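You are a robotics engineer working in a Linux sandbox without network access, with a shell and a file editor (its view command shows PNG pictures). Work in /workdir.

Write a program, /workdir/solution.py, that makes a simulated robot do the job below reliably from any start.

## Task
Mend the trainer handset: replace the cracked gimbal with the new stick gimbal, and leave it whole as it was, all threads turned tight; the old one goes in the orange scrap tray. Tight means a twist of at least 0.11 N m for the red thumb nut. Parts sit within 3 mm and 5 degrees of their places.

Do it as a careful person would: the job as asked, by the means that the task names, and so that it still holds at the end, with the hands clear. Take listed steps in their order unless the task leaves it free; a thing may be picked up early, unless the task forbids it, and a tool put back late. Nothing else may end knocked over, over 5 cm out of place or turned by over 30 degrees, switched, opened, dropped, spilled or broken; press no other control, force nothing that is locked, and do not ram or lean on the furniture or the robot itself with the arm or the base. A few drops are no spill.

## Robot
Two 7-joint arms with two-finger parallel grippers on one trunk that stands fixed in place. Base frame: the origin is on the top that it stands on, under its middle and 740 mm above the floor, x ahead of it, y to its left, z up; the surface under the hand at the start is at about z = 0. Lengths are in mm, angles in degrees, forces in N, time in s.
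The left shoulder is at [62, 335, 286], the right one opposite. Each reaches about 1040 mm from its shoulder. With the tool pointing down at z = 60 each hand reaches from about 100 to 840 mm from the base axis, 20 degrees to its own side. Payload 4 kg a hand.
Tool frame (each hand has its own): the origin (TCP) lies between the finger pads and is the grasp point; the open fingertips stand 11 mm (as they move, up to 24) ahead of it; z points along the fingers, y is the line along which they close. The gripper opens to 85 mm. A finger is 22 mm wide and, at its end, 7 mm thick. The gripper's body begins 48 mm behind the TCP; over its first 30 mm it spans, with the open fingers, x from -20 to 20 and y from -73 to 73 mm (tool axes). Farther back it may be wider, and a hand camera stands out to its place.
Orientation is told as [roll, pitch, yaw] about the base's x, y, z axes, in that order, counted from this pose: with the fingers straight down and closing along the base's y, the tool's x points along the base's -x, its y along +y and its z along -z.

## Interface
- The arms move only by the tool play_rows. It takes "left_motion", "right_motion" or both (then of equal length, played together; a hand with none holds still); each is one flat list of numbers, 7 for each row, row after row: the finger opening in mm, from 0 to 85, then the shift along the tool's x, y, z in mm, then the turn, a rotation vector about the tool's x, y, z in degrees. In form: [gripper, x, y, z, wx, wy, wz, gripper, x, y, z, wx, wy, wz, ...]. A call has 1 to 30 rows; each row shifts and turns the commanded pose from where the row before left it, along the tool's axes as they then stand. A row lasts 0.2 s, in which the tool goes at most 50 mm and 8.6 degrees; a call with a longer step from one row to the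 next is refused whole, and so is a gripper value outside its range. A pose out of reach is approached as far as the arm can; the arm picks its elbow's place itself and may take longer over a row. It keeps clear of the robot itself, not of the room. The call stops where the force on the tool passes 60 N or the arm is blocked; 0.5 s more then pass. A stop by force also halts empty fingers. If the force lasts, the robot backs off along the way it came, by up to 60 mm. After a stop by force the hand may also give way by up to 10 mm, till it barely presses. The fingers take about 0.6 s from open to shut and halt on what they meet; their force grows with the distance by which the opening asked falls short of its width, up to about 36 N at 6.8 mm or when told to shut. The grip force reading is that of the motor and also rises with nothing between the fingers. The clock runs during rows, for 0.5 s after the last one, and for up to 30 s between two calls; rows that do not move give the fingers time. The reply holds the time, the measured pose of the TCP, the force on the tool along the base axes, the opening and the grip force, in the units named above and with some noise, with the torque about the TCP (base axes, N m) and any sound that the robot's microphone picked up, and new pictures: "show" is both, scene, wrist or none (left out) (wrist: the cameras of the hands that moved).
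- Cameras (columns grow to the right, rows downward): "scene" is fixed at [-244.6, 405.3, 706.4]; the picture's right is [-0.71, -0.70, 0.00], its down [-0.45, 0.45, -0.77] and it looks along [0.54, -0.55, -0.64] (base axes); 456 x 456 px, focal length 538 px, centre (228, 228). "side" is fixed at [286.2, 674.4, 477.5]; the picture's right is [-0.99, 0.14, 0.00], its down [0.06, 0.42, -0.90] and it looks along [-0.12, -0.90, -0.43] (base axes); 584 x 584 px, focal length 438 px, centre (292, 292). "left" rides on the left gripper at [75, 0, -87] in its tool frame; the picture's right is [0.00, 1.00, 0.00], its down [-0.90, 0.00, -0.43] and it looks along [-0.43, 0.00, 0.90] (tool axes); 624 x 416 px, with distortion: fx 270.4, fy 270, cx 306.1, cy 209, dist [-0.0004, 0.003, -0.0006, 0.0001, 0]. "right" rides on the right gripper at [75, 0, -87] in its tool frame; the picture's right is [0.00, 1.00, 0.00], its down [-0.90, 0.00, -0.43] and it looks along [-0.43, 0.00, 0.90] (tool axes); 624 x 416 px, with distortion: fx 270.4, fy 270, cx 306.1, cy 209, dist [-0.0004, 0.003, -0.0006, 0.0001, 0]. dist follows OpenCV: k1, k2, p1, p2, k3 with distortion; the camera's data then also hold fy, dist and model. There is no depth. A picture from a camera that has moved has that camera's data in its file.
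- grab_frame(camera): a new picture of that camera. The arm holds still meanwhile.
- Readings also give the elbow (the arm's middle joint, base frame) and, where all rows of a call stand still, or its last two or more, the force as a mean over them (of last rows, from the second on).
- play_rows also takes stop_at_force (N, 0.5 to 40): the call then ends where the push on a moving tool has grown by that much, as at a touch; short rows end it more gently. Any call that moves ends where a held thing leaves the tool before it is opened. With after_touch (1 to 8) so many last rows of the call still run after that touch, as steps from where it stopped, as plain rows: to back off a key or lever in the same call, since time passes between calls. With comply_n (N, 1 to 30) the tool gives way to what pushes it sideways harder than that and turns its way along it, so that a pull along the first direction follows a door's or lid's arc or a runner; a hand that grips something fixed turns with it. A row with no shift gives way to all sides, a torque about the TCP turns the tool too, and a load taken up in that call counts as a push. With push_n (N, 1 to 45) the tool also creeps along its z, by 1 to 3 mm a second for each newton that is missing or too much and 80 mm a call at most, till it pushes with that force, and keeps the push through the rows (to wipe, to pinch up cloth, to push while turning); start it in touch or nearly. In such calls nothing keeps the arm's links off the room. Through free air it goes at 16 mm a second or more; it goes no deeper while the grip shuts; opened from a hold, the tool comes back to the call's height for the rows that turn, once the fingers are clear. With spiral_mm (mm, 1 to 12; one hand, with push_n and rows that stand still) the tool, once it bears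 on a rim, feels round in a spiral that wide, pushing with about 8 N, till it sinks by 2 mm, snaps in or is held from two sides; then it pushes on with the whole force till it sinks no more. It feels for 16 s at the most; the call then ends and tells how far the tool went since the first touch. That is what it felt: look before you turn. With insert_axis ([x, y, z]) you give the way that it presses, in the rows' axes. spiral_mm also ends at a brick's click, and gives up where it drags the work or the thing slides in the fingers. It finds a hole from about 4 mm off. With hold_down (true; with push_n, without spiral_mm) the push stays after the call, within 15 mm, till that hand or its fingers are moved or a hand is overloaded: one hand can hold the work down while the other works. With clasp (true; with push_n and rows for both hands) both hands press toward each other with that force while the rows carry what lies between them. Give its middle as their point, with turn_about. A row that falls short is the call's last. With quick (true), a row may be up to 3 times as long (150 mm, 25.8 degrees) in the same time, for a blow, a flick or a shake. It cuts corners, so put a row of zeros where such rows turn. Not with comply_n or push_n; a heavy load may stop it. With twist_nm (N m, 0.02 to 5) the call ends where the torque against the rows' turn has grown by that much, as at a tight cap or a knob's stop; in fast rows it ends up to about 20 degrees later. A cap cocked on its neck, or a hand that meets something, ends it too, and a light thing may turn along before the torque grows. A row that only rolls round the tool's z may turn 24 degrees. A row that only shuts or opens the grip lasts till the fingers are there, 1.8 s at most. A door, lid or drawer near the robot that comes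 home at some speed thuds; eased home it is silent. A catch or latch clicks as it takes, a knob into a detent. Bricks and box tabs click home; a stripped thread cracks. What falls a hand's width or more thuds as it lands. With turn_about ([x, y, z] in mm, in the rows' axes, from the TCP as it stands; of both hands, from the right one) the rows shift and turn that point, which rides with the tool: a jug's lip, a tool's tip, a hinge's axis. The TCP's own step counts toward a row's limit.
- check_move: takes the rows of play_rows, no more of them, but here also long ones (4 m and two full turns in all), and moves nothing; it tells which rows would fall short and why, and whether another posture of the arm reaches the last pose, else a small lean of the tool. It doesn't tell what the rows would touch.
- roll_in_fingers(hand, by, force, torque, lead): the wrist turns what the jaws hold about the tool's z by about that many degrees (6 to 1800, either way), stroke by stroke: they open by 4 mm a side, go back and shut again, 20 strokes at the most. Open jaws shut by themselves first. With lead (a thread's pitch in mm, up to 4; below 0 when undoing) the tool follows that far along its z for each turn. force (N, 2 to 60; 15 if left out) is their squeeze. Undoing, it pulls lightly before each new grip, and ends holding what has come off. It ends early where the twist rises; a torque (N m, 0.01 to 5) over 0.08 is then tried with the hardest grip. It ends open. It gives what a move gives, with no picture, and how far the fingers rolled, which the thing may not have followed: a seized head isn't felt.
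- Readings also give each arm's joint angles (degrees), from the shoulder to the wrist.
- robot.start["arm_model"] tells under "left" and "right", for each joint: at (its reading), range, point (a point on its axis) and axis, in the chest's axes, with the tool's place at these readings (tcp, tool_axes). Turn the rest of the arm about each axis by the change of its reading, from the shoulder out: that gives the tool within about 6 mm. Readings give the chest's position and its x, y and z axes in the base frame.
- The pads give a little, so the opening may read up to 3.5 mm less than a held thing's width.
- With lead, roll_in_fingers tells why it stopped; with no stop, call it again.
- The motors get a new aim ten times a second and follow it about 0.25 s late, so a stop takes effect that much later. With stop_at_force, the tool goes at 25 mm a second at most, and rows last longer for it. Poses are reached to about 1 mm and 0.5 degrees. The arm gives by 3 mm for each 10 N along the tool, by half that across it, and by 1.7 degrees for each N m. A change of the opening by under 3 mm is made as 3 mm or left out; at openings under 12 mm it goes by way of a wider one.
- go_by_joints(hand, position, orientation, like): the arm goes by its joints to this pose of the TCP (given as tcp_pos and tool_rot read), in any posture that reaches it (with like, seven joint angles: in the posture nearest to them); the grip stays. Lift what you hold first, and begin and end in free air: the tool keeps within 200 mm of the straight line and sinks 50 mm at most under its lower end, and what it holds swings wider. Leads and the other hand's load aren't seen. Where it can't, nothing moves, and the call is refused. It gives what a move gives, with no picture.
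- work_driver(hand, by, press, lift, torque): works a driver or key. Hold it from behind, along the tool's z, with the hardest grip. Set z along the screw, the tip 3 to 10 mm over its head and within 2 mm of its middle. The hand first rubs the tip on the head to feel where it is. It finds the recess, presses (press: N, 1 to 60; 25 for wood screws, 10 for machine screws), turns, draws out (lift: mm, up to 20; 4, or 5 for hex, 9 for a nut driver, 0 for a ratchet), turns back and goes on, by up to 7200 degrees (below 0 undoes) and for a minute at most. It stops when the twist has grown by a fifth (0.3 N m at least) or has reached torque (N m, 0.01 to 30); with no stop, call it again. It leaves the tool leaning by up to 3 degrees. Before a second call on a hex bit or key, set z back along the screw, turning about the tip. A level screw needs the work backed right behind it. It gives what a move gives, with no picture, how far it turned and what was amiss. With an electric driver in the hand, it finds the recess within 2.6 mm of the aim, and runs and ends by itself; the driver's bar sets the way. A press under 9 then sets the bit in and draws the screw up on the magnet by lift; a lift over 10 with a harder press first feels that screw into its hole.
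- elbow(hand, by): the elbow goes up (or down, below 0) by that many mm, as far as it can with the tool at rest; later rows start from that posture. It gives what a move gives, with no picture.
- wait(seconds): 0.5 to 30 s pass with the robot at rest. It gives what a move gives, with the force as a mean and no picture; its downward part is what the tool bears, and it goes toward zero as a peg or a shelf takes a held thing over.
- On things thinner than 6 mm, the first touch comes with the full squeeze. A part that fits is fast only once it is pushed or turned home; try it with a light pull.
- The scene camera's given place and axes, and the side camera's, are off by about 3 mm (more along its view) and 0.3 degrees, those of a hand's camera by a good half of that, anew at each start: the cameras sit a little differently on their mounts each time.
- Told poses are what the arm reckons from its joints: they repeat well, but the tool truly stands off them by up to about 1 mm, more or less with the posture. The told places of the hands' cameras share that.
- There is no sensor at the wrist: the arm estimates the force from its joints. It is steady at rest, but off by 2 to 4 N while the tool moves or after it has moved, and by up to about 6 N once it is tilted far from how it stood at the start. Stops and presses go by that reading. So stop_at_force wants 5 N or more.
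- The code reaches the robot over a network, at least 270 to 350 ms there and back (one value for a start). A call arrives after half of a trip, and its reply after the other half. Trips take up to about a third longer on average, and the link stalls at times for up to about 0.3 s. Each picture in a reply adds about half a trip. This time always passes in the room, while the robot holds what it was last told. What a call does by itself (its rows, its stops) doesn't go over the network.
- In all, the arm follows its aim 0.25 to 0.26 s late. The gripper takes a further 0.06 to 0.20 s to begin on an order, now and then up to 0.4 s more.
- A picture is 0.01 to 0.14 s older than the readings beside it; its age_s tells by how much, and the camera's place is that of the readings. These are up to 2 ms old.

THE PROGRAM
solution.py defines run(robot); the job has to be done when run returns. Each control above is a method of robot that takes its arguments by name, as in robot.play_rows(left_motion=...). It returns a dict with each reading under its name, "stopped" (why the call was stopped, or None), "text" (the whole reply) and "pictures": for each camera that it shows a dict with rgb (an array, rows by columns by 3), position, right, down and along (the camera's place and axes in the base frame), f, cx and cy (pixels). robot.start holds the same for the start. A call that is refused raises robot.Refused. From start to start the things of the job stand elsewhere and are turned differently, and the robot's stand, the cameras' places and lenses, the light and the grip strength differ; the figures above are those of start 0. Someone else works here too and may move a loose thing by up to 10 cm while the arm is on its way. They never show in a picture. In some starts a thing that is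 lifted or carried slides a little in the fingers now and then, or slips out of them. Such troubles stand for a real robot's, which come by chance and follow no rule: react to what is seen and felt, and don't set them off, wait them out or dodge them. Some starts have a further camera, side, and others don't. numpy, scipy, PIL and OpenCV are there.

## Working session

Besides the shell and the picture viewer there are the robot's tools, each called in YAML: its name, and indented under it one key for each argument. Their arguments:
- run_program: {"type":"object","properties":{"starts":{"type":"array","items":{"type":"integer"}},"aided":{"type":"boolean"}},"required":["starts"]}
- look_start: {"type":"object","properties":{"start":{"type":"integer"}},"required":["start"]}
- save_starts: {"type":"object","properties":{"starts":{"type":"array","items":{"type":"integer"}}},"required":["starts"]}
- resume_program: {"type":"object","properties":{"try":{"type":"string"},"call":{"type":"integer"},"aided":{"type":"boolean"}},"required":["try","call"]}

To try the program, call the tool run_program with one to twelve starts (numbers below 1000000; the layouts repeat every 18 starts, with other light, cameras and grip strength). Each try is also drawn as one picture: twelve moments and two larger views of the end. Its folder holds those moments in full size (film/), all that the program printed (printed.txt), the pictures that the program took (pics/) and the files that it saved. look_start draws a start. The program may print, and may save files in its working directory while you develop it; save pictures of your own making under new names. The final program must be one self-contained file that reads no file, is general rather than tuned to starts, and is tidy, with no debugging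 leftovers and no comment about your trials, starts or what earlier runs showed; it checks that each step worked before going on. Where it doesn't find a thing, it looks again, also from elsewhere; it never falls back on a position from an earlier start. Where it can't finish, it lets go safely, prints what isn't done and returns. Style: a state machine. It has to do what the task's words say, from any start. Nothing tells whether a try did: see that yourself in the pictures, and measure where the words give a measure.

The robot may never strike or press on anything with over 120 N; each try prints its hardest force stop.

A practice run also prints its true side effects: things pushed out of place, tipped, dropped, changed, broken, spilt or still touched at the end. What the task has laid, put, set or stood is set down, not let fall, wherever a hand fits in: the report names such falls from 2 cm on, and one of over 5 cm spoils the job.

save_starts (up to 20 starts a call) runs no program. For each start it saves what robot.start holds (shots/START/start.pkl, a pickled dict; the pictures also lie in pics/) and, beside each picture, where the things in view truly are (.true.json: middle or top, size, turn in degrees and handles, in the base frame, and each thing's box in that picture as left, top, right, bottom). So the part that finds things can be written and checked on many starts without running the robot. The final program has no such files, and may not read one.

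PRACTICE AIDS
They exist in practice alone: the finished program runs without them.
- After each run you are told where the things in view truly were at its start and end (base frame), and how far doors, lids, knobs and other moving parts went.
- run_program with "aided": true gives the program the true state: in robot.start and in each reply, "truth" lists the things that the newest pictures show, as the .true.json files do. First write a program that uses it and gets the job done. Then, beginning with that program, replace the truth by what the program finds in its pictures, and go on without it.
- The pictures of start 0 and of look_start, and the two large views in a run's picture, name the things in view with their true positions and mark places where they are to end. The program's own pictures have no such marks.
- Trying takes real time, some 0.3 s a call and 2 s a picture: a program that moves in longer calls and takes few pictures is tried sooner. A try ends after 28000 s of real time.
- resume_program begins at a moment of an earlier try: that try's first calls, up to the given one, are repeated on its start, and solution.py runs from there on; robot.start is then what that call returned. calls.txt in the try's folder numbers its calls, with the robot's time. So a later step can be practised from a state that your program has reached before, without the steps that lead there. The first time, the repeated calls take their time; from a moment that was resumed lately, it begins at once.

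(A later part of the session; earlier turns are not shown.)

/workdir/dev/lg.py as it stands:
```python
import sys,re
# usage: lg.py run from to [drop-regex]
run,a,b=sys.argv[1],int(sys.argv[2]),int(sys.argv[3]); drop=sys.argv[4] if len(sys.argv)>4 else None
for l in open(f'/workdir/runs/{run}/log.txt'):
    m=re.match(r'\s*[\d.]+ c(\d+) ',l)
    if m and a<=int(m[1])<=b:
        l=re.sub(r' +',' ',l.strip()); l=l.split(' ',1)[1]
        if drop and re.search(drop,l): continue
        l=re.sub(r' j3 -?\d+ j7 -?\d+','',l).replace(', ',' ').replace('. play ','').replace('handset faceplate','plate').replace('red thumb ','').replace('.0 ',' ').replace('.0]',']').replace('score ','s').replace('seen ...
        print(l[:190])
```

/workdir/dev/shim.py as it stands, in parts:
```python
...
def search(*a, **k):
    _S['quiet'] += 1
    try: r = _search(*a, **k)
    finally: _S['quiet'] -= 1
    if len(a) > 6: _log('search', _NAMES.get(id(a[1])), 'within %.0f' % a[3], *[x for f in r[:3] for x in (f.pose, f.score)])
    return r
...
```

View /workdir/runs/023_start13/film.png

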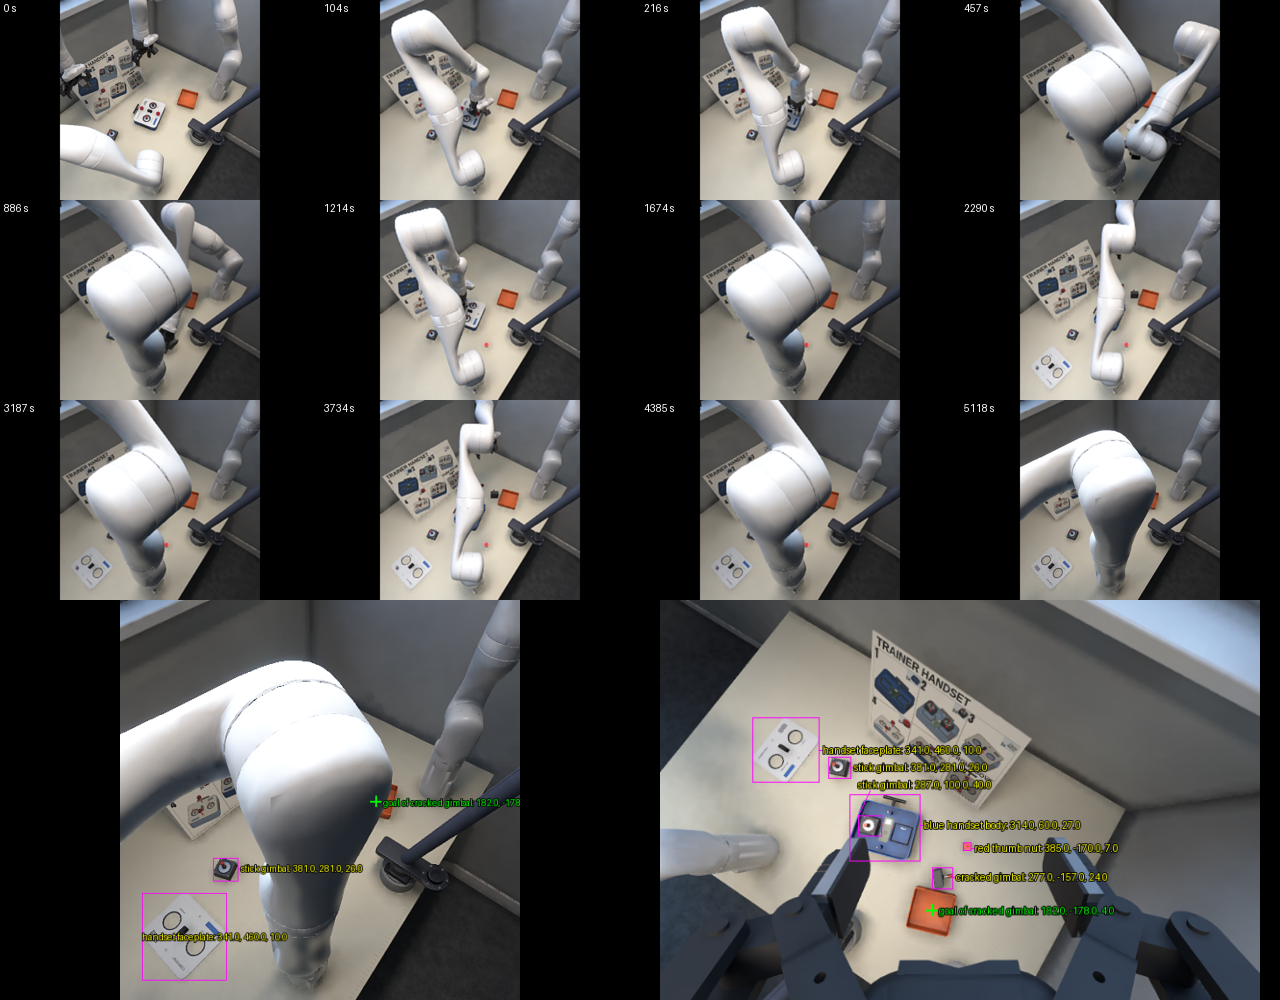

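```bash
cd /workdir && cat > dev/drops.py <<'E'
import re,glob,sys
# one line per look at a fallen part: truth, estimate, plan
for f in sorted(glob.glob(f'/workdir/runs/{sys.argv[1]}*/log.txt')):
    print('==',f.split('/')[-2]); key=None; true={}; est=''; last=None; nset=0
    for l in open(f):
        l=re.sub(r' +',' ',l.strip()); m=re.match(r'[\d.]+ c(\d+) (.*)',l)
        if not m: continue
        c,l=m[1],m[2]; r=lambda s:re.sub(r'\.\d+(?=[ >,\]]|$)','',s).replace(',',' ')
        if l.startswith('DROP'): print(' c'+c,r(l))
        elif l.startswith('retrieve'): key={'thumb':'red thumb nut','faceplate':'handset faceplate','cracked':'cracked gimbal','new':'stick gimbal'}[l.split()[1]]
        elif l.startswith('TRUE'):
            t=re.match(r'TRUE (.*?) (\[.*)',l); true[t[1]]=r(t[2]).replace('  ',' ')
        elif l.startswith('search') and 'within 25' in l:
            s=re.search(r'<(.*?)> ([\d.]+)',l)
            if s and (not est or float(s[2])>est[1] or est[2]!=c): est=(r(s[1]),float(s[2]),c)
        elif l.startswith('may_stay ->'): print(f'    c{c} true {true.get(key)} | est {est[0]} s{est[1]} | stay {l[-5:].strip()[0]}')
        elif l.startswith('rescue ->'): print('       '+r(l))
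        elif l.startswith('!!') and 'dropped' not in l and (c,l)!=last:
            last=(c,l); nset+=1
            if nset<9: print('    c'+c,l[:90])
E
python dev/drops.py 023
```

```text
== 023_start10
 c154 DROP thumb nut at <58 -60 72 y-7>
    c176 true [204 -47 48] y17 t0 | est 204 -46 40 y0 t2 s0.89 | stay F
       rescue -> (41 left <0 0 27 y60> <100 -140 0 y-15>)
    c208 true [100 -140 7] y1 t0 | est 100 -139 -0 y-150 t2 s0.81 | stay T
 c343 DROP thumb nut at <7 69 72 y-0>
    c365 true [339 -105 36] y83 t178 | est 344 -111 32 y174 t69 s0.74 | stay F
    c365 !! the thumb nut can't be stood up
    c384 true [339 -105 36] y83 t178 | est 345 -107 42 y-151 t139 s0.75 | stay F
       rescue -> (203 left <-10 17 -2 y-60 t100> <370 160 7 y-77 t60>)
    c417 true [367 156 10] y133 t90 | est 371 161 8 y162 t79 s0.74 | stay F
       rescue -> (173 left <-9 -16 26 y60 t40> <370 160 0 y-152>)
    c451 true [370 160 7] y156 t0 | est 369 161 -0 y-0 t3 s0.74 | stay T
 c462 DROP faceplate at <-274 -149 -10 y49>
    c484 true [326 253 10] y-80 t0 | est 325 253 -38 y-79 s1.0 | stay F
       rescue -> (18 left <0 0 68 y-90> <415 325 -38 y-64>)
    c516 true [416 325 10] y-65 t0 | est 415 325 -38 y-64 s1.0 | stay T
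 c530 DROP cracked gimbal at <103 48 68 y0>
    c552 true [197 -195 24] y115 t90 | est 207 -170 23 y-111 t90 s0.93 | stay F
       rescue -> (153 left <-17 0 18 y180 t70> <10 -185 12 y-133 t30>)
    c573 !! the left arm finds no way to [ 10. -185. 175.]
    c582 true [0 -196 26] y-135 t0 | est 0 -195 0 y-0 s0.96 | stay T
 c633 DROP new gimbal at <44 -3 68 y90>
    c655 true [240 -70 49] y49 t0 | est 240 -69 22 y-0 s0.95 | stay F
       rescue -> (46 left <0 0 62 y120> <175 -200 0 y-12>)
    c687 true [174 -201 26] y36 t0 | est 175 -200 23 y-127 t178 s0.98 | stay T
 c698 DROP new gimbal at <47 0 68 y180>
    c720 true [243 -88 44] y51 t12 | est 240 -91 18 y51 t12 s0.96 | stay F
       rescue -> (66 left <0 0 62 y60> <175 -200 0 y40>)
    c752 true [174 -201 26] y41 t0 | est 175 -200 -0 y0 s0.98 | stay T
 c783 DROP faceplate at <-261 -105 -10 y45>
    c805 true [359 231 18] y-81 t5 | est 358 227 -30 y-80 t5 s1.0 | stay F
       rescue -> (34 left <0 0 68 y-90> <430 325 -38 y-62>)
    c837 true [431 324 10] y-63 t0 | est 430 324 -38 y-62 s1.0 | stay T
 c848 DROP faceplate at <-193 -82 30 y34>
    c870 true [331 161 20] y-93 t8 | est 338 161 -28 y-92 t7 s1.0 | stay F
       rescue -> (58 left <0 0 68 y-90> <415 325 -38 y-62>)
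    c902 true [416 324 10] y-62 t0 | est 415 325 -38 y-61 s1.0 | stay T
 c933 DROP thumb nut at <53 -59 72 y-3>
    c955 true [184 -63 48] y20 t0 | est 184 -62 40 y-58 t1 s0.89 | stay F
       rescue -> (33 left <0 0 27 y120> <100 -140 0 y-71>)
    c987 true [99 -141 7] y7 t0 | est 98 -140 -0 y-28 t4 s0.83 | stay T
 c998 DROP thumb nut at <85 -64 72 y113>
    c1020 true [164 -86 9] y12 t44 | est 168 -82 4 y144 t45 s0.96 | stay F
       rescue -> (110 left <-4 -7 29 y-120 t20> <100 -140 0 y-178>)
    c1052 true [99 -141 7] y54 t0 | est 101 -141 -0 y179 t7 s0.83 | stay T
 c1191 DROP thumb nut at <-76 5 80 y116>
    c1213 true [384 50 7] y95 t180 | est 383 50 13 y62 t179 s0.75 | stay F
       rescue -> (197 left <6 4 -13 y-150 t140> <430 220 13 y-140 t100>)
    c1246 true [430 224 10] y160 t90 | est 427 218 8 y69 t86 s0.7 | stay F
       rescue -> (129 left <-16 0 23 y180 t50> <475 235 0 y28 t10>)
    c1280 true [476 234 7] y-173 t0 | est 474 234 -0 y89 t6 s0.8 | stay T
 c1291 DROP thumb nut at <-60 18 80 y-158>
    c1313 true [327 -21 48] y153 t0 | est 327 -20 40 y179 t0 s0.78 | stay F
       rescue -> (39 left <0 0 27 y30> <355 115 0 y-163>)
    c1345 true [355 114 7] y169 t0 | est 354 115 -0 y-1 t4 s0.75 | stay T
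== 023_start13
 c167 DROP thumb nut at <11 -89 72 y-6>
    c189 true [148 36 10] y69 t90 | est 154 33 9 y137 t87 s0.88 | stay F
       rescue -> (164 right <-18 -10 12 y-150 t80> <70 160 4 y98 t40>)
    c224 true [68 166 9] y-27 t44 | est 72 160 4 y122 t49 s0.99 | stay F
       rescue -> (147 right <-15 0 27 y0 t30> <70 160 0 y123>)
    c230 !! the right hand fell short
    c251 true [68 166 9] y-27 t44 | est 71 159 4 y31 t51 s0.99 | stay F
       rescue -> (142 right <-9 -16 25 y-120 t30> <130 205 0 y31>)
    c252 !! the right arm finds no way to [ 51.1 169.5 150. ]
    c269 true [68 166 9] y-27 t44 | est 72 160 3 y122 t49 s1.0 | stay F
       rescue -> (135 right <-12 0 29 y0 t30> <70 160 0 y123>)
    c301 true [69 161 7] y-32 t0 | est 67 166 4 y-63 t43 s0.82 | stay F
       rescue -> (141 right <-8 0 27 y0> <70 160 0 y-19>)
    c334 true [81 157 7] y3 t0 | est 84 163 16 y-112 t113 s0.8 | stay F
       rescue -> (140 right <-22 -0 1 y0 t90> <85 160 5 y-160 t50>)
    c367 true [65 153 7] y-49 t0 | est 68 146 16 y109 t133 s0.82 | stay F
       rescue -> (123 right <-19 0 -2 y180 t120> <70 160 10 y116 t80>)
    c368 !! the right arm finds no way to [ 59. 160.7 150. ]
    c385 true [65 153 7] y-49 t0 | est 63 146 16 y53 t136 s0.82 | stay F
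       rescue -> (168 right <-18 -10 1 y-150 t100> <115 190 7 y72 t60>)
    c416 !! the right arm finds no way to [114.8 196.7 125. ]
    c416 true [114 200 10] y8 t90 | est 113 206 8 y-105 t89 s0.91 | stay F
       rescue -> (135 right <-16 -9 20 y30 t50> <115 145 0 y-156 t10>)
    c448 true [114 145 7] y-62 t0 | est 114 143 -0 y118 t6 s0.8 | stay T
 c583 DROP thumb nut at <20 -85 72 y-21>
    c605 true [231 -17 7] y15 t180 | est 230 -16 13 y2 t178 s0.85 | stay F
       rescue -> (136 left <6 -3 -12 y-30 t170> <340 -170 17 y108 t130>)
    c612 !! the fingers missed the thumb nut
    c632 true [212 47 7] y22 t180 | est 211 47 14 y76 t177 s0.87 | stay F
       rescue -> (153 left <-0 -7 -12 y90 t170> <340 -170 17 y90 t130>)
    c664 true [325 -171 7] y23 t180 | est 325 -170 13 y-12 t178 s0.8 | stay F
       rescue -> (142 left <-8 0 -13 y180 t140> <385 -170 13 y-39 t100>)
    c693 true [389 -175 10] y52 t90 | est 383 -170 9 y-37 t89 s0.84 | stay F
       rescue -> (165 right <-16 0 23 y180 t50> <385 -170 0 y-37 t10>)
    c728 true [385 -170 7] y120 t0 | est 385 -171 -0 y-0 t3 s0.8 | stay T
 c740 DROP faceplate at <-279 168 28 y56>
    c762 true [386 363 25] y-22 t12 | est 381 353 -22 y-22 t12 s0.99 | stay F
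       rescue -> (57 left <0 0 68 y-90> <340 460 -38 y-1>)
    c794 true [341 460 10] y-1 t0 | est 339 459 -38 y-1 s1.0 | stay T
 c807 DROP cracked gimbal at <108 -78 68 y0>
    c829 true [277 -157 24] y-179 t90 | est 260 -137 23 y-48 t90 s0.96 | stay F
    c829 !! the cracked gimbal can't be stood up
    c899 !! the cracked gimbal is nowhere to be seen
    c968 !! the cracked gimbal is nowhere to be seen
== 023_start5
 c164 DROP thumb nut at <108 16 80 y-18>
    c186 true [336 -84 10] y58 t90 | est 330 -79 8 y-32 t89 s0.92 | stay F
       rescue -> (173 right <-16 0 23 y180 t50> <565 -200 0 y-16 t10>)
    c219 true [565 -200 7] y96 t0 | est 566 -199 -0 y-60 t3 s0.81 | stay T
 c354 DROP thumb nut at <58 57 72 y-7>
    c376 true [348 -15 48] y152 t0 | est 348 -14 40 y-60 t1 s0.83 | stay F
       rescue -> (58 right <0 4 27 y-90> <475 -245 0 y-96>)
    c408 true [475 -245 7] y115 t0 | est 476 -244 -0 y144 t3 s0.78 | stay T
 c419 DROP faceplate at <-192 54 39 y11>
    c441 true [254 200 10] y-58 t0 | est 254 200 -38 y-57 s1.0 | stay F
       rescue -> (19 right <0 0 68 y-90> <250 265 -38 y-55>)
    c473 true [250 265 10] y-55 t0 | est 250 265 -38 y-55 s1.0 | stay T
 c486 DROP cracked gimbal at <103 -15 68 y-7>
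    c508 true [282 -134 24] y45 t90 | est 282 -108 23 y-90 t90 s0.88 | stay F
       rescue -> (160 left <-16 0 21 y180 t60> <175 -185 8 y-59 t20>)
    c602 true [180 -193 26] y-60 t0 | est 180 -192 23 y95 t178 s1.0 | stay T
 c636 DROP new gimbal at <36 -6 75 y91>
    c658 true [277 -21 49] y-66 t0 | est 277 -20 22 y0 s0.96 | stay F
       rescue -> (60 right <0 0 62 y-120> <115 130 0 y28>)
    c690 true [115 129 26] y-38 t0 | est 115 129 23 y-29 t179 s0.99 | stay T
 c701 DROP new gimbal at <-98 -71 80 y110>
    c723 true [163 161 19] y-2 t124 | est 163 139 32 y88 t124 s0.99 | stay F
       rescue -> (131 right <-18 0 8 y180 t100> <100 190 20 y96 t60>)
    c754 true [102 179 26] y6 t0 | est 101 179 23 y22 t178 s1.0 | stay T
 c786 DROP faceplate at <-56 16 42 y2>
 c805 DROP faceplate at <-4 1 42 y0>
    c827 true [276 26 62] y-65 t11 | est 279 18 14 y-64 t10 s0.99 | stay F
       rescue -> (98 right <0 0 68 y-90> <250 265 -38 y-50>)
    c833 !! the right hand was stopped: stopped in row 5 (right hand): the force on the tool change
    c853 true [275 27 62] y-65 t11 | est 278 18 14 y-64 t10 s0.98 | stay F
       rescue -> (117 right <0 4 70 y-90 t10> <250 265 -38 y-51>)
    c885 true [249 265 10] y-51 t0 | est 249 265 -38 y-51 s1.0 | stay T
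 c917 DROP thumb nut at <69 -10 80 y58>
    c939 true [305 -67 48] y151 t0 | est 305 -66 40 y-180 s0.85 | stay F
       rescue -> (59 right <0 0 27 y60> <565 -200 0 y147>)
    c971 true [565 -200 7] y118 t0 | est 566 -198 -0 y-98 t6 s0.82 | stay T
 c983 DROP thumb nut at <37 -29 80 y5>
    c1005 true [266 -37 48] y162 t0 | est 266 -36 40 y96 t1 s0.83 | stay F
       rescue -> (69 right <-3 2 27 y150> <250 205 0 y112>)
    c1037 true [251 205 7] y178 t0 | est 251 204 -0 y143 t1 s0.78 | stay T
 c1175 DROP thumb nut at <23 57 72 y-114>
    c1197 true [348 -19 48] y141 t0 | est 349 -19 40 y0 t1 s0.84 | stay F
       rescue -> (44 right <0 0 27 y180> <475 -185 0 y-27>)
    c1229 true [474 -185 7] y113 t0 | est 474 -185 -0 y-180 t1 s0.8 | stay T
 c1240 DROP thumb nut at <73 73 72 y-67>
    c1262 true [372 -59 10] y76 t90 | est 365 -56 8 y-104 t90 s1.0 | stay F
       rescue -> (222 right <-0 -16 23 y90 t50> <520 -230 0 y-134 t10>)
    c1295 true [520 -230 7] y113 t0 | est 521 -229 -1 y120 t2 s0.81 | stay T
== 023_start8
 c154 DROP thumb nut at <66 -43 80 y-8>
    c176 true [208 54 48] y27 t0 | est 207 55 40 y35 t1 s0.84 | stay F
       rescue -> (42 left <0 0 27 y90> <160 -50 0 y21>)
    c208 true [160 -51 7] y-1 t0 | est 159 -49 -0 y60 t4 s0.83 | stay T
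 c345 DROP thumb nut at <-0 51 62 y0>
    c367 true [322 61 53] y48 t0 | est 321 54 62 y29 t135 s0.71 | stay F
       rescue -> (179 left <-10 -18 5 y60 t100> <370 280 7 y57 t60>)
    c399 true [367 286 10] y27 t90 | est 363 292 9 y-81 t90 s0.97 | stay F
       rescue -> (156 left <-16 -9 20 y-150 t50> <415 310 0 y-84 t10>)
    c434 true [415 310 7] y102 t0 | est 415 310 -0 y-144 t5 s0.81 | stay T
 c445 DROP faceplate at <-296 -76 -10 y55>
    c467 true [351 374 17] y-64 t5 | est 352 370 -31 y-64 t4 s0.99 | stay F
       rescue -> (24 left <0 0 68 y-90> <340 460 -38 y-47>)
    c499 true [341 460 10] y-48 t0 | est 340 460 -38 y-47 s1.0 | stay T
 c513 DROP cracked gimbal at <125 39 68 y4>
    c535 true [255 -45 26] y-114 t0 | est 255 -44 0 y-0 s0.96 | stay F
       rescue -> (20 left <0 0 62 y120> <385 -80 0 y10>)
    c567 true [385 -81 26] y-103 t0 | est 385 -80 23 y43 t179 s1.0 | stay T
 c619 DROP new gimbal at <-82 -4 80 y110>
    c641 true [382 223 24] y-109 t90 | est 386 198 23 y-79 t90 s0.96 | stay F
       rescue -> (167 left <14 -0 24 y180 t50> <505 370 4 y-6 t10>)
    c651 !! the left hand fell short
    c654 !! the left hand was stopped: stopped in row 2 (left hand): the arm was blocked (hand on s
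    c657 !! the left hand was stopped: stopped in row 3 (left hand): the arm was blocked (hand on s
    c659 !! the left hand fell short
    c661 !! the left hand was stopped: stopped in row 2 (left hand): the arm was blocked (hand on s
    c664 !! the left hand was stopped: stopped in row 2 (left hand): the arm was blocked (hand on s
    c667 !! the left hand was stopped: stopped in row 2 (left hand): the arm was blocked (hand on s
    c670 !! the left hand was stopped: stopped in row 2 (left hand): the arm was blocked (hand on s
```

```bash
cd /workdir && python dev/lg.py 023_start13 829 860 'travel|look (left|right)$|go_b' | cut -c1-200; python dev/lg.py 023_start13 224 236 'travel|look (left|right)$' | cut -c1-200;  python dev/lg.py 023_start13 605 613 'travel|look (left|right)$' | cut -c1-200
```

```text
c829 search DIAL within 25 <312.3 -155.7 28.2 y-170.2 t46.1> 0.19 <245.5 -106.9 17 y-73 t41.2> 0.09
c829 search TUMBLED_GIMBAL within 25 <260.1 -137.5 23.5 y-48.5 t90.5> 0.96 <275.5 -154.9 23.5 y-48.6 t89.7> 0.55 <260.5 -137.2 24.7 y6.8 t92.0> 0.52
c829 find_fallen -> (.,.,.,.)
c829 may_stay cracked gimbal
c829 may_stay -> False
c829 rescue cracked gimbal
c829 !! the cracked gimbal can't be stood up
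c829 !! the cracked gimbal can't be stood up
c829 recover
c830 l 1 [268.2 -146.6 125] [0.1 0.1 -106.3] F [0.5 -0.1 -1.7] M 0.02 w 85.2
c831 l 1 [268.1 -146.7 150.2] [0.1 0.1 -106.3] F [-0.1 0.8 -0.7] M -0.07 w 85.2
c831 retrieve cracked gimbal
c831 find_fallen cracked gimbal
c839 search DIAL within 110 <267.9 -18.8 17.7 y-81.9 t23.0> 0.25 <296.8 -47 63.7 y-165.1 t22.9> 0.22 <294.3 -22.9 37.3 y-51.5 t13.3> 0.19
c839 search TUMBLED_GIMBAL within 110 <261.4 -145.4 44.9 y-17.5 t120.5> 0.36 <264.1 -142.9 46.5 y31.4 t121.3> 0.35 <260 -144.8 46.7 y74.8 t111.8> 0.30
c847 search DIAL within 110 <315.6 7.3 5.8 y57.5 t34.1> 0.26 <512.4 -66.6 -0.8 y0 t4.8> 0.21 <314.9 10.5 6.6 y-84.4 t26.9> 0.15
c847 search TUMBLED_GIMBAL within 110 <311.7 7.1 35.2 y6.2 t156.7> 0.40 <320.7 9.7 35.7 y-61.4 t152.9> 0.38 <322.2 0.3 33.1 y158.2 t125.5> 0.34
c855 search DIAL within 110 <293.1 108.6 44.6 y-79.5 t42.9> 0.29 <324.7 117.4 7.9 y110.1 t20.3> 0.23 <313.8 6.1 9.4 y83 t26.2> 0.22
c855 search TUMBLED_GIMBAL within 110 <308.9 11.9 34.7 y-56.7 t153.8> 0.47 <310 8.5 34.9 y16.9 t154.6> 0.41 <303.3 14.8 34.4 y-42.7 t133.7> 0.40
c224 search TUMBLED_NUT within 25 <72 160.7 4.2 y122 t49.3> 0.99 <72.3 161 4.3 y-147.4 t48.4> 0.99 <70.8 159.5 4.3 y31 t52.9> 0.99
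c224 find_fallen -> (.,.,.,.)
c224 may_stay thumb nut
c224 may_stay -> False
c224 rescue thumb nut
c224 rescue -> (147.73,right,<-15.7 0 27.5 y0 t30.0>,<70 160 0 y123.2>)
c224 pick_up thumb nut (147.73,right,<-15.7 0 27.5 y0 t30.0>,<70 160 0 y123.2>)
c224 approach right thumb nut <-15.7 0 27.5 y0 t30.0>
c225 r 1 [68.1 166.1 150.6] [0.1 -0.2 -21.1] F [0.1 -1.2 0.7] M 0.04 w 85.2
c226 . go_b r 0 [59.7 174.1 150.2] [-3.3 19.1 122.5] F [0.1 -2 1.7] M 0.18 w 85.2
c227 r 1 [59.7 174.1 150.1] [-3.3 19.1 122.5] F [0.1 -1.9 1.7] M 0.21 w 31.9
c228 r 19 [12] [60.1 173.6 56] [-3.3 19.2 122.5] F [0.4 -0.8 1.7] M 0.16 w 31.9
c229 r 1 [12] [60.1 173.8 56.4] [-3.3 19.1 122.5] F [0.4 -0.8 1.6] M 0.13 w 31.9
c230 r 5 [12] [62.2 171 47.4] [-3.3 19.2 122.5] F [1.7 -1.9 2] M 0.15 w 31.9
c230 !! the right hand fell short
c230 !! the right hand fell short
c230 !! the right hand fell short
c230 !! the right hand fell short
c230 recover
c231 r 1 [62.1 171.1 47.6] [-3.3 19.1 122.5] F [1.6 -2 2] M 0.17 w 43.9
c232 r 4 [61.8 171.3 150.3] [-3.3 19 122.6] F [0.8 -1 0.5] M 0.09 w 43.9
c232 retrieve thumb nut
c232 find_fallen thumb nut
c233 . go_b r 0 [71.7 160.5 225] [0 0.1 -161.4] F [-0.1 -0.1 0.4] M 0.07 w 43.9
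c234 r 1 [71.9 160.3 224.8] [0.1 0.1 -161.2] F [0.2 -0.2 1] M 0.08 w 84.8
c236 . go_b r 0 [72.5 160.9 174.5] [0.2 0 -115.8] F [1.1 -0.7 0.6] M 0.3 w 84.8
c605 search TUMBLED_NUT within 25 <230.8 -16.3 13.7 y2.9 t178.8> 0.85 <230.8 -16.3 13.7 y17.5 t178.6> 0.85 <232.6 -16.2 -4.1 y-179.6 t8.6> 0.83
c605 find_fallen -> (.,.,.,.)
c605 may_stay thumb nut
c605 may_stay -> False
c605 rescue thumb nut
c605 rescue -> (136.10,left,<6.7 -3.9 -12 y-30 t170.0>,<340 -170 17.4 y108.2 t130.0>)
c605 pick_up thumb nut (136.10,left,<6.7 -3.9 -12 y-30 t170.0>,<340 -170 17.4 y108.2 t130.0>)
c605 approach left thumb nut <6.7 -3.9 -12 y-30 t170.0>
c606 l 1 [231.4 -16.6 150.1] [0.1 0 -103.8] F [-2.4 2.8 -1.2] M -0.1 w 85.2
c607 . go_b l 0 [220.2 -22 149.8] [-0.7 -10.9 30.2] F [-0.9 1.6 -2.6] M -0.08 w 85.2
c608 l 1 [220.2 -22.1 149.7] [-0.7 -10.9 30.2] F [-1 1.6 -2.5] M -0.08 w 32.4
c609 l 21 [12] [220.1 -21.8 47.6] [-0.6 -10.9 30.2] F [0 0.6 0.1] M -0.12 w 32.4
c610 l 1 [12] [220.2 -22.1 47.9] [-0.7 -10.9 30.2] F [0 0.5 0] M -0.11 w 32.4
c611 l 5 [12] [223.6 -19.9 26.2] [-0.6 -10.9 30.3] F [-1.8 0.9 -0.6] M -0.19 w 32.4
c612 l 1 [223.2 -19.9 26.1] [-0.6 -10.9 30.2] F [-1.6 0.9 -0.2] M -0.19 w 0.0
c612 !! the fingers missed the thumb nut
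c612 !! the fingers missed the thumb nut
c612 !! the fingers missed the thumb nut
c612 recover
c613 l 1 [223.2 -19.9 26.1] [-0.6 -10.9 30.2] F [-1.5 0.9 -0.3] M -0.18 w 12.0
```

```bash
cd /workdir && cat dev/tumbled.py; tail -12 dev/v.py; ls runs/023_start13 | head -20; grep -m12 TRUE runs/023_start13/log.txt
```

```text
exec(open('/workdir/dev/v.py').read())
SAMPLES=[('021_start19',473,'g',(377,60,24)),('021_start23',426,'g',(332,-130,24)),('021_start27',404,'g',(269,-10,19)),('021_start35',516,'g',(258,-185,24)),('021_start30',504,'g',(517,179,20)),
('021_start26',150,'n',(208,125,10)),('021_start28',311,'n',(328,-109,10)),('021_start31',333,'n',(371,98,34)),('021_start20',884,'n',(219,222,10)),('021_start35',351,'n',(192,34,7)),('021_start21',170,'n',(33,186,10))]
def sample_views(run,call,n=4): return [logged(run,c)[0] for c in looks_after(run,call,n)]
def scene(run,call,k):
    import re
    hp=None
    for l in open(f'/workdir/runs/{run}/log.txt'):
        m=re.match(r'\s*[\d.]+ c(\d+) +fit (CLOSED|BODY) <([\d.-]+) ([\d.-]+) ([\d.-]+) y([\d.-]+)> .*score ([\d.]+)',l)
        if m and int(m[1])<=call and float(m[7])>.7: hp=Pose.level(float(m[3]),float(m[4]),0,float(m[6]))
    pl=Plate('p'); gs=[Gimbal('g'),Gimbal('g')]; h=Handset('h',pl,gs); h.put(hp); ns=[Nut('n'),Nut('n')]
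    for p,q in zip((pl,*gs,*ns),(HERE,pocket(1),pocket(-1),stud(1),stud(-1))): p.put(q,h)
    return [h,*gs,pl,*ns] if k=='n' else [h,*gs]
                out.append(edge_errors(m._replace(points=s.points[i]),p.nudged(c)))
            return np.concatenate(out+[0.05*y[n:],0.05*(y[:n]-x0)])
        r=least_squares(err,np.r_[x,np.zeros(len(items)*len(free))],loss='soft_l1',f_scale=0.5,max_nfev=8); x=r.x[:n]
    sh=build(x); fs=[fit([v],sh,p,spread) for (v,_),p in zip(items,poses)]
    print('dims',x,'rms',np.sqrt(np.mean(np.minimum(r.fun**2,4))).round(2),'scores',np.round([f.score for f in fs],2))
    return x,fs
def looks_after(run,call,n=4):
    import re
    cs=[int(m[1]) for l in open(f'/workdir/runs/{run}/log.txt') for m in [re.match(r'\s*[\d.]+ c(\d+) +look \w+\s*$',l)] if m and int(m[1])>call]
    return cs[:n]
def crop_at(v,p,r,q):
    c=v.project(np.array(p,float)[None])[0]; x=int(np.clip(c[0],r,624-r)); y=int(np.clip(c[1],q,416-q)); return (x-r,y-q,x+r,y+q)
calls.txt
film
film.png
log.txt
pics
printed.txt
solution.py
state_0000_survey.pkl
state_0010_inspect.pkl
state_0010_make_room.pkl
state_0019_undo_nuts.pkl
state_0448_undo_nuts.pkl
state_0728_lift_plate.pkl
state_0728_undo_nuts.pkl
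state_0794_lift_plate.pkl
state_0794_scrap_old.pkl
  10.6 c4    TRUE blue handset body [315.0, 60.0, 27.0] y-73.0 t0
  10.6 c4    TRUE stick gimbal [288.0, 101.0, 40.0] y-73.0 t0
  10.6 c4    TRUE stick gimbal [382.0, 284.0, 26.0] y-69.0 t0
  10.6 c4    TRUE handset faceplate [302.0, 56.0, 48.0] y-73.0 t0
  10.6 c4    TRUE red thumb nut [253.0, 41.0, 48.0] y-73.0 t0
  10.6 c4    TRUE red thumb nut [351.0, 71.0, 48.0] y-73.0 t0
  10.6 c4    TRUE cracked gimbal [316.0, 11.0, 40.0] y-73.0 t0
  10.6 c4    TRUE orange scrap tray [186.0, -176.0, 15.0] y-72.0 t0
  91.5 c31       TRUE red thumb nut [253.0, 41.0, 49.0] y17.0 t0
  97.5 c34       TRUE red thumb nut [253.0, 41.0, 49.0] y-163.0 t0
 110.8 c38       TRUE red thumb nut [253.0, 41.0, 49.0] y8.0 t0
 113.2 c40       TRUE red thumb nut [253.0, 41.0, 49.0] y55.0 t0
```

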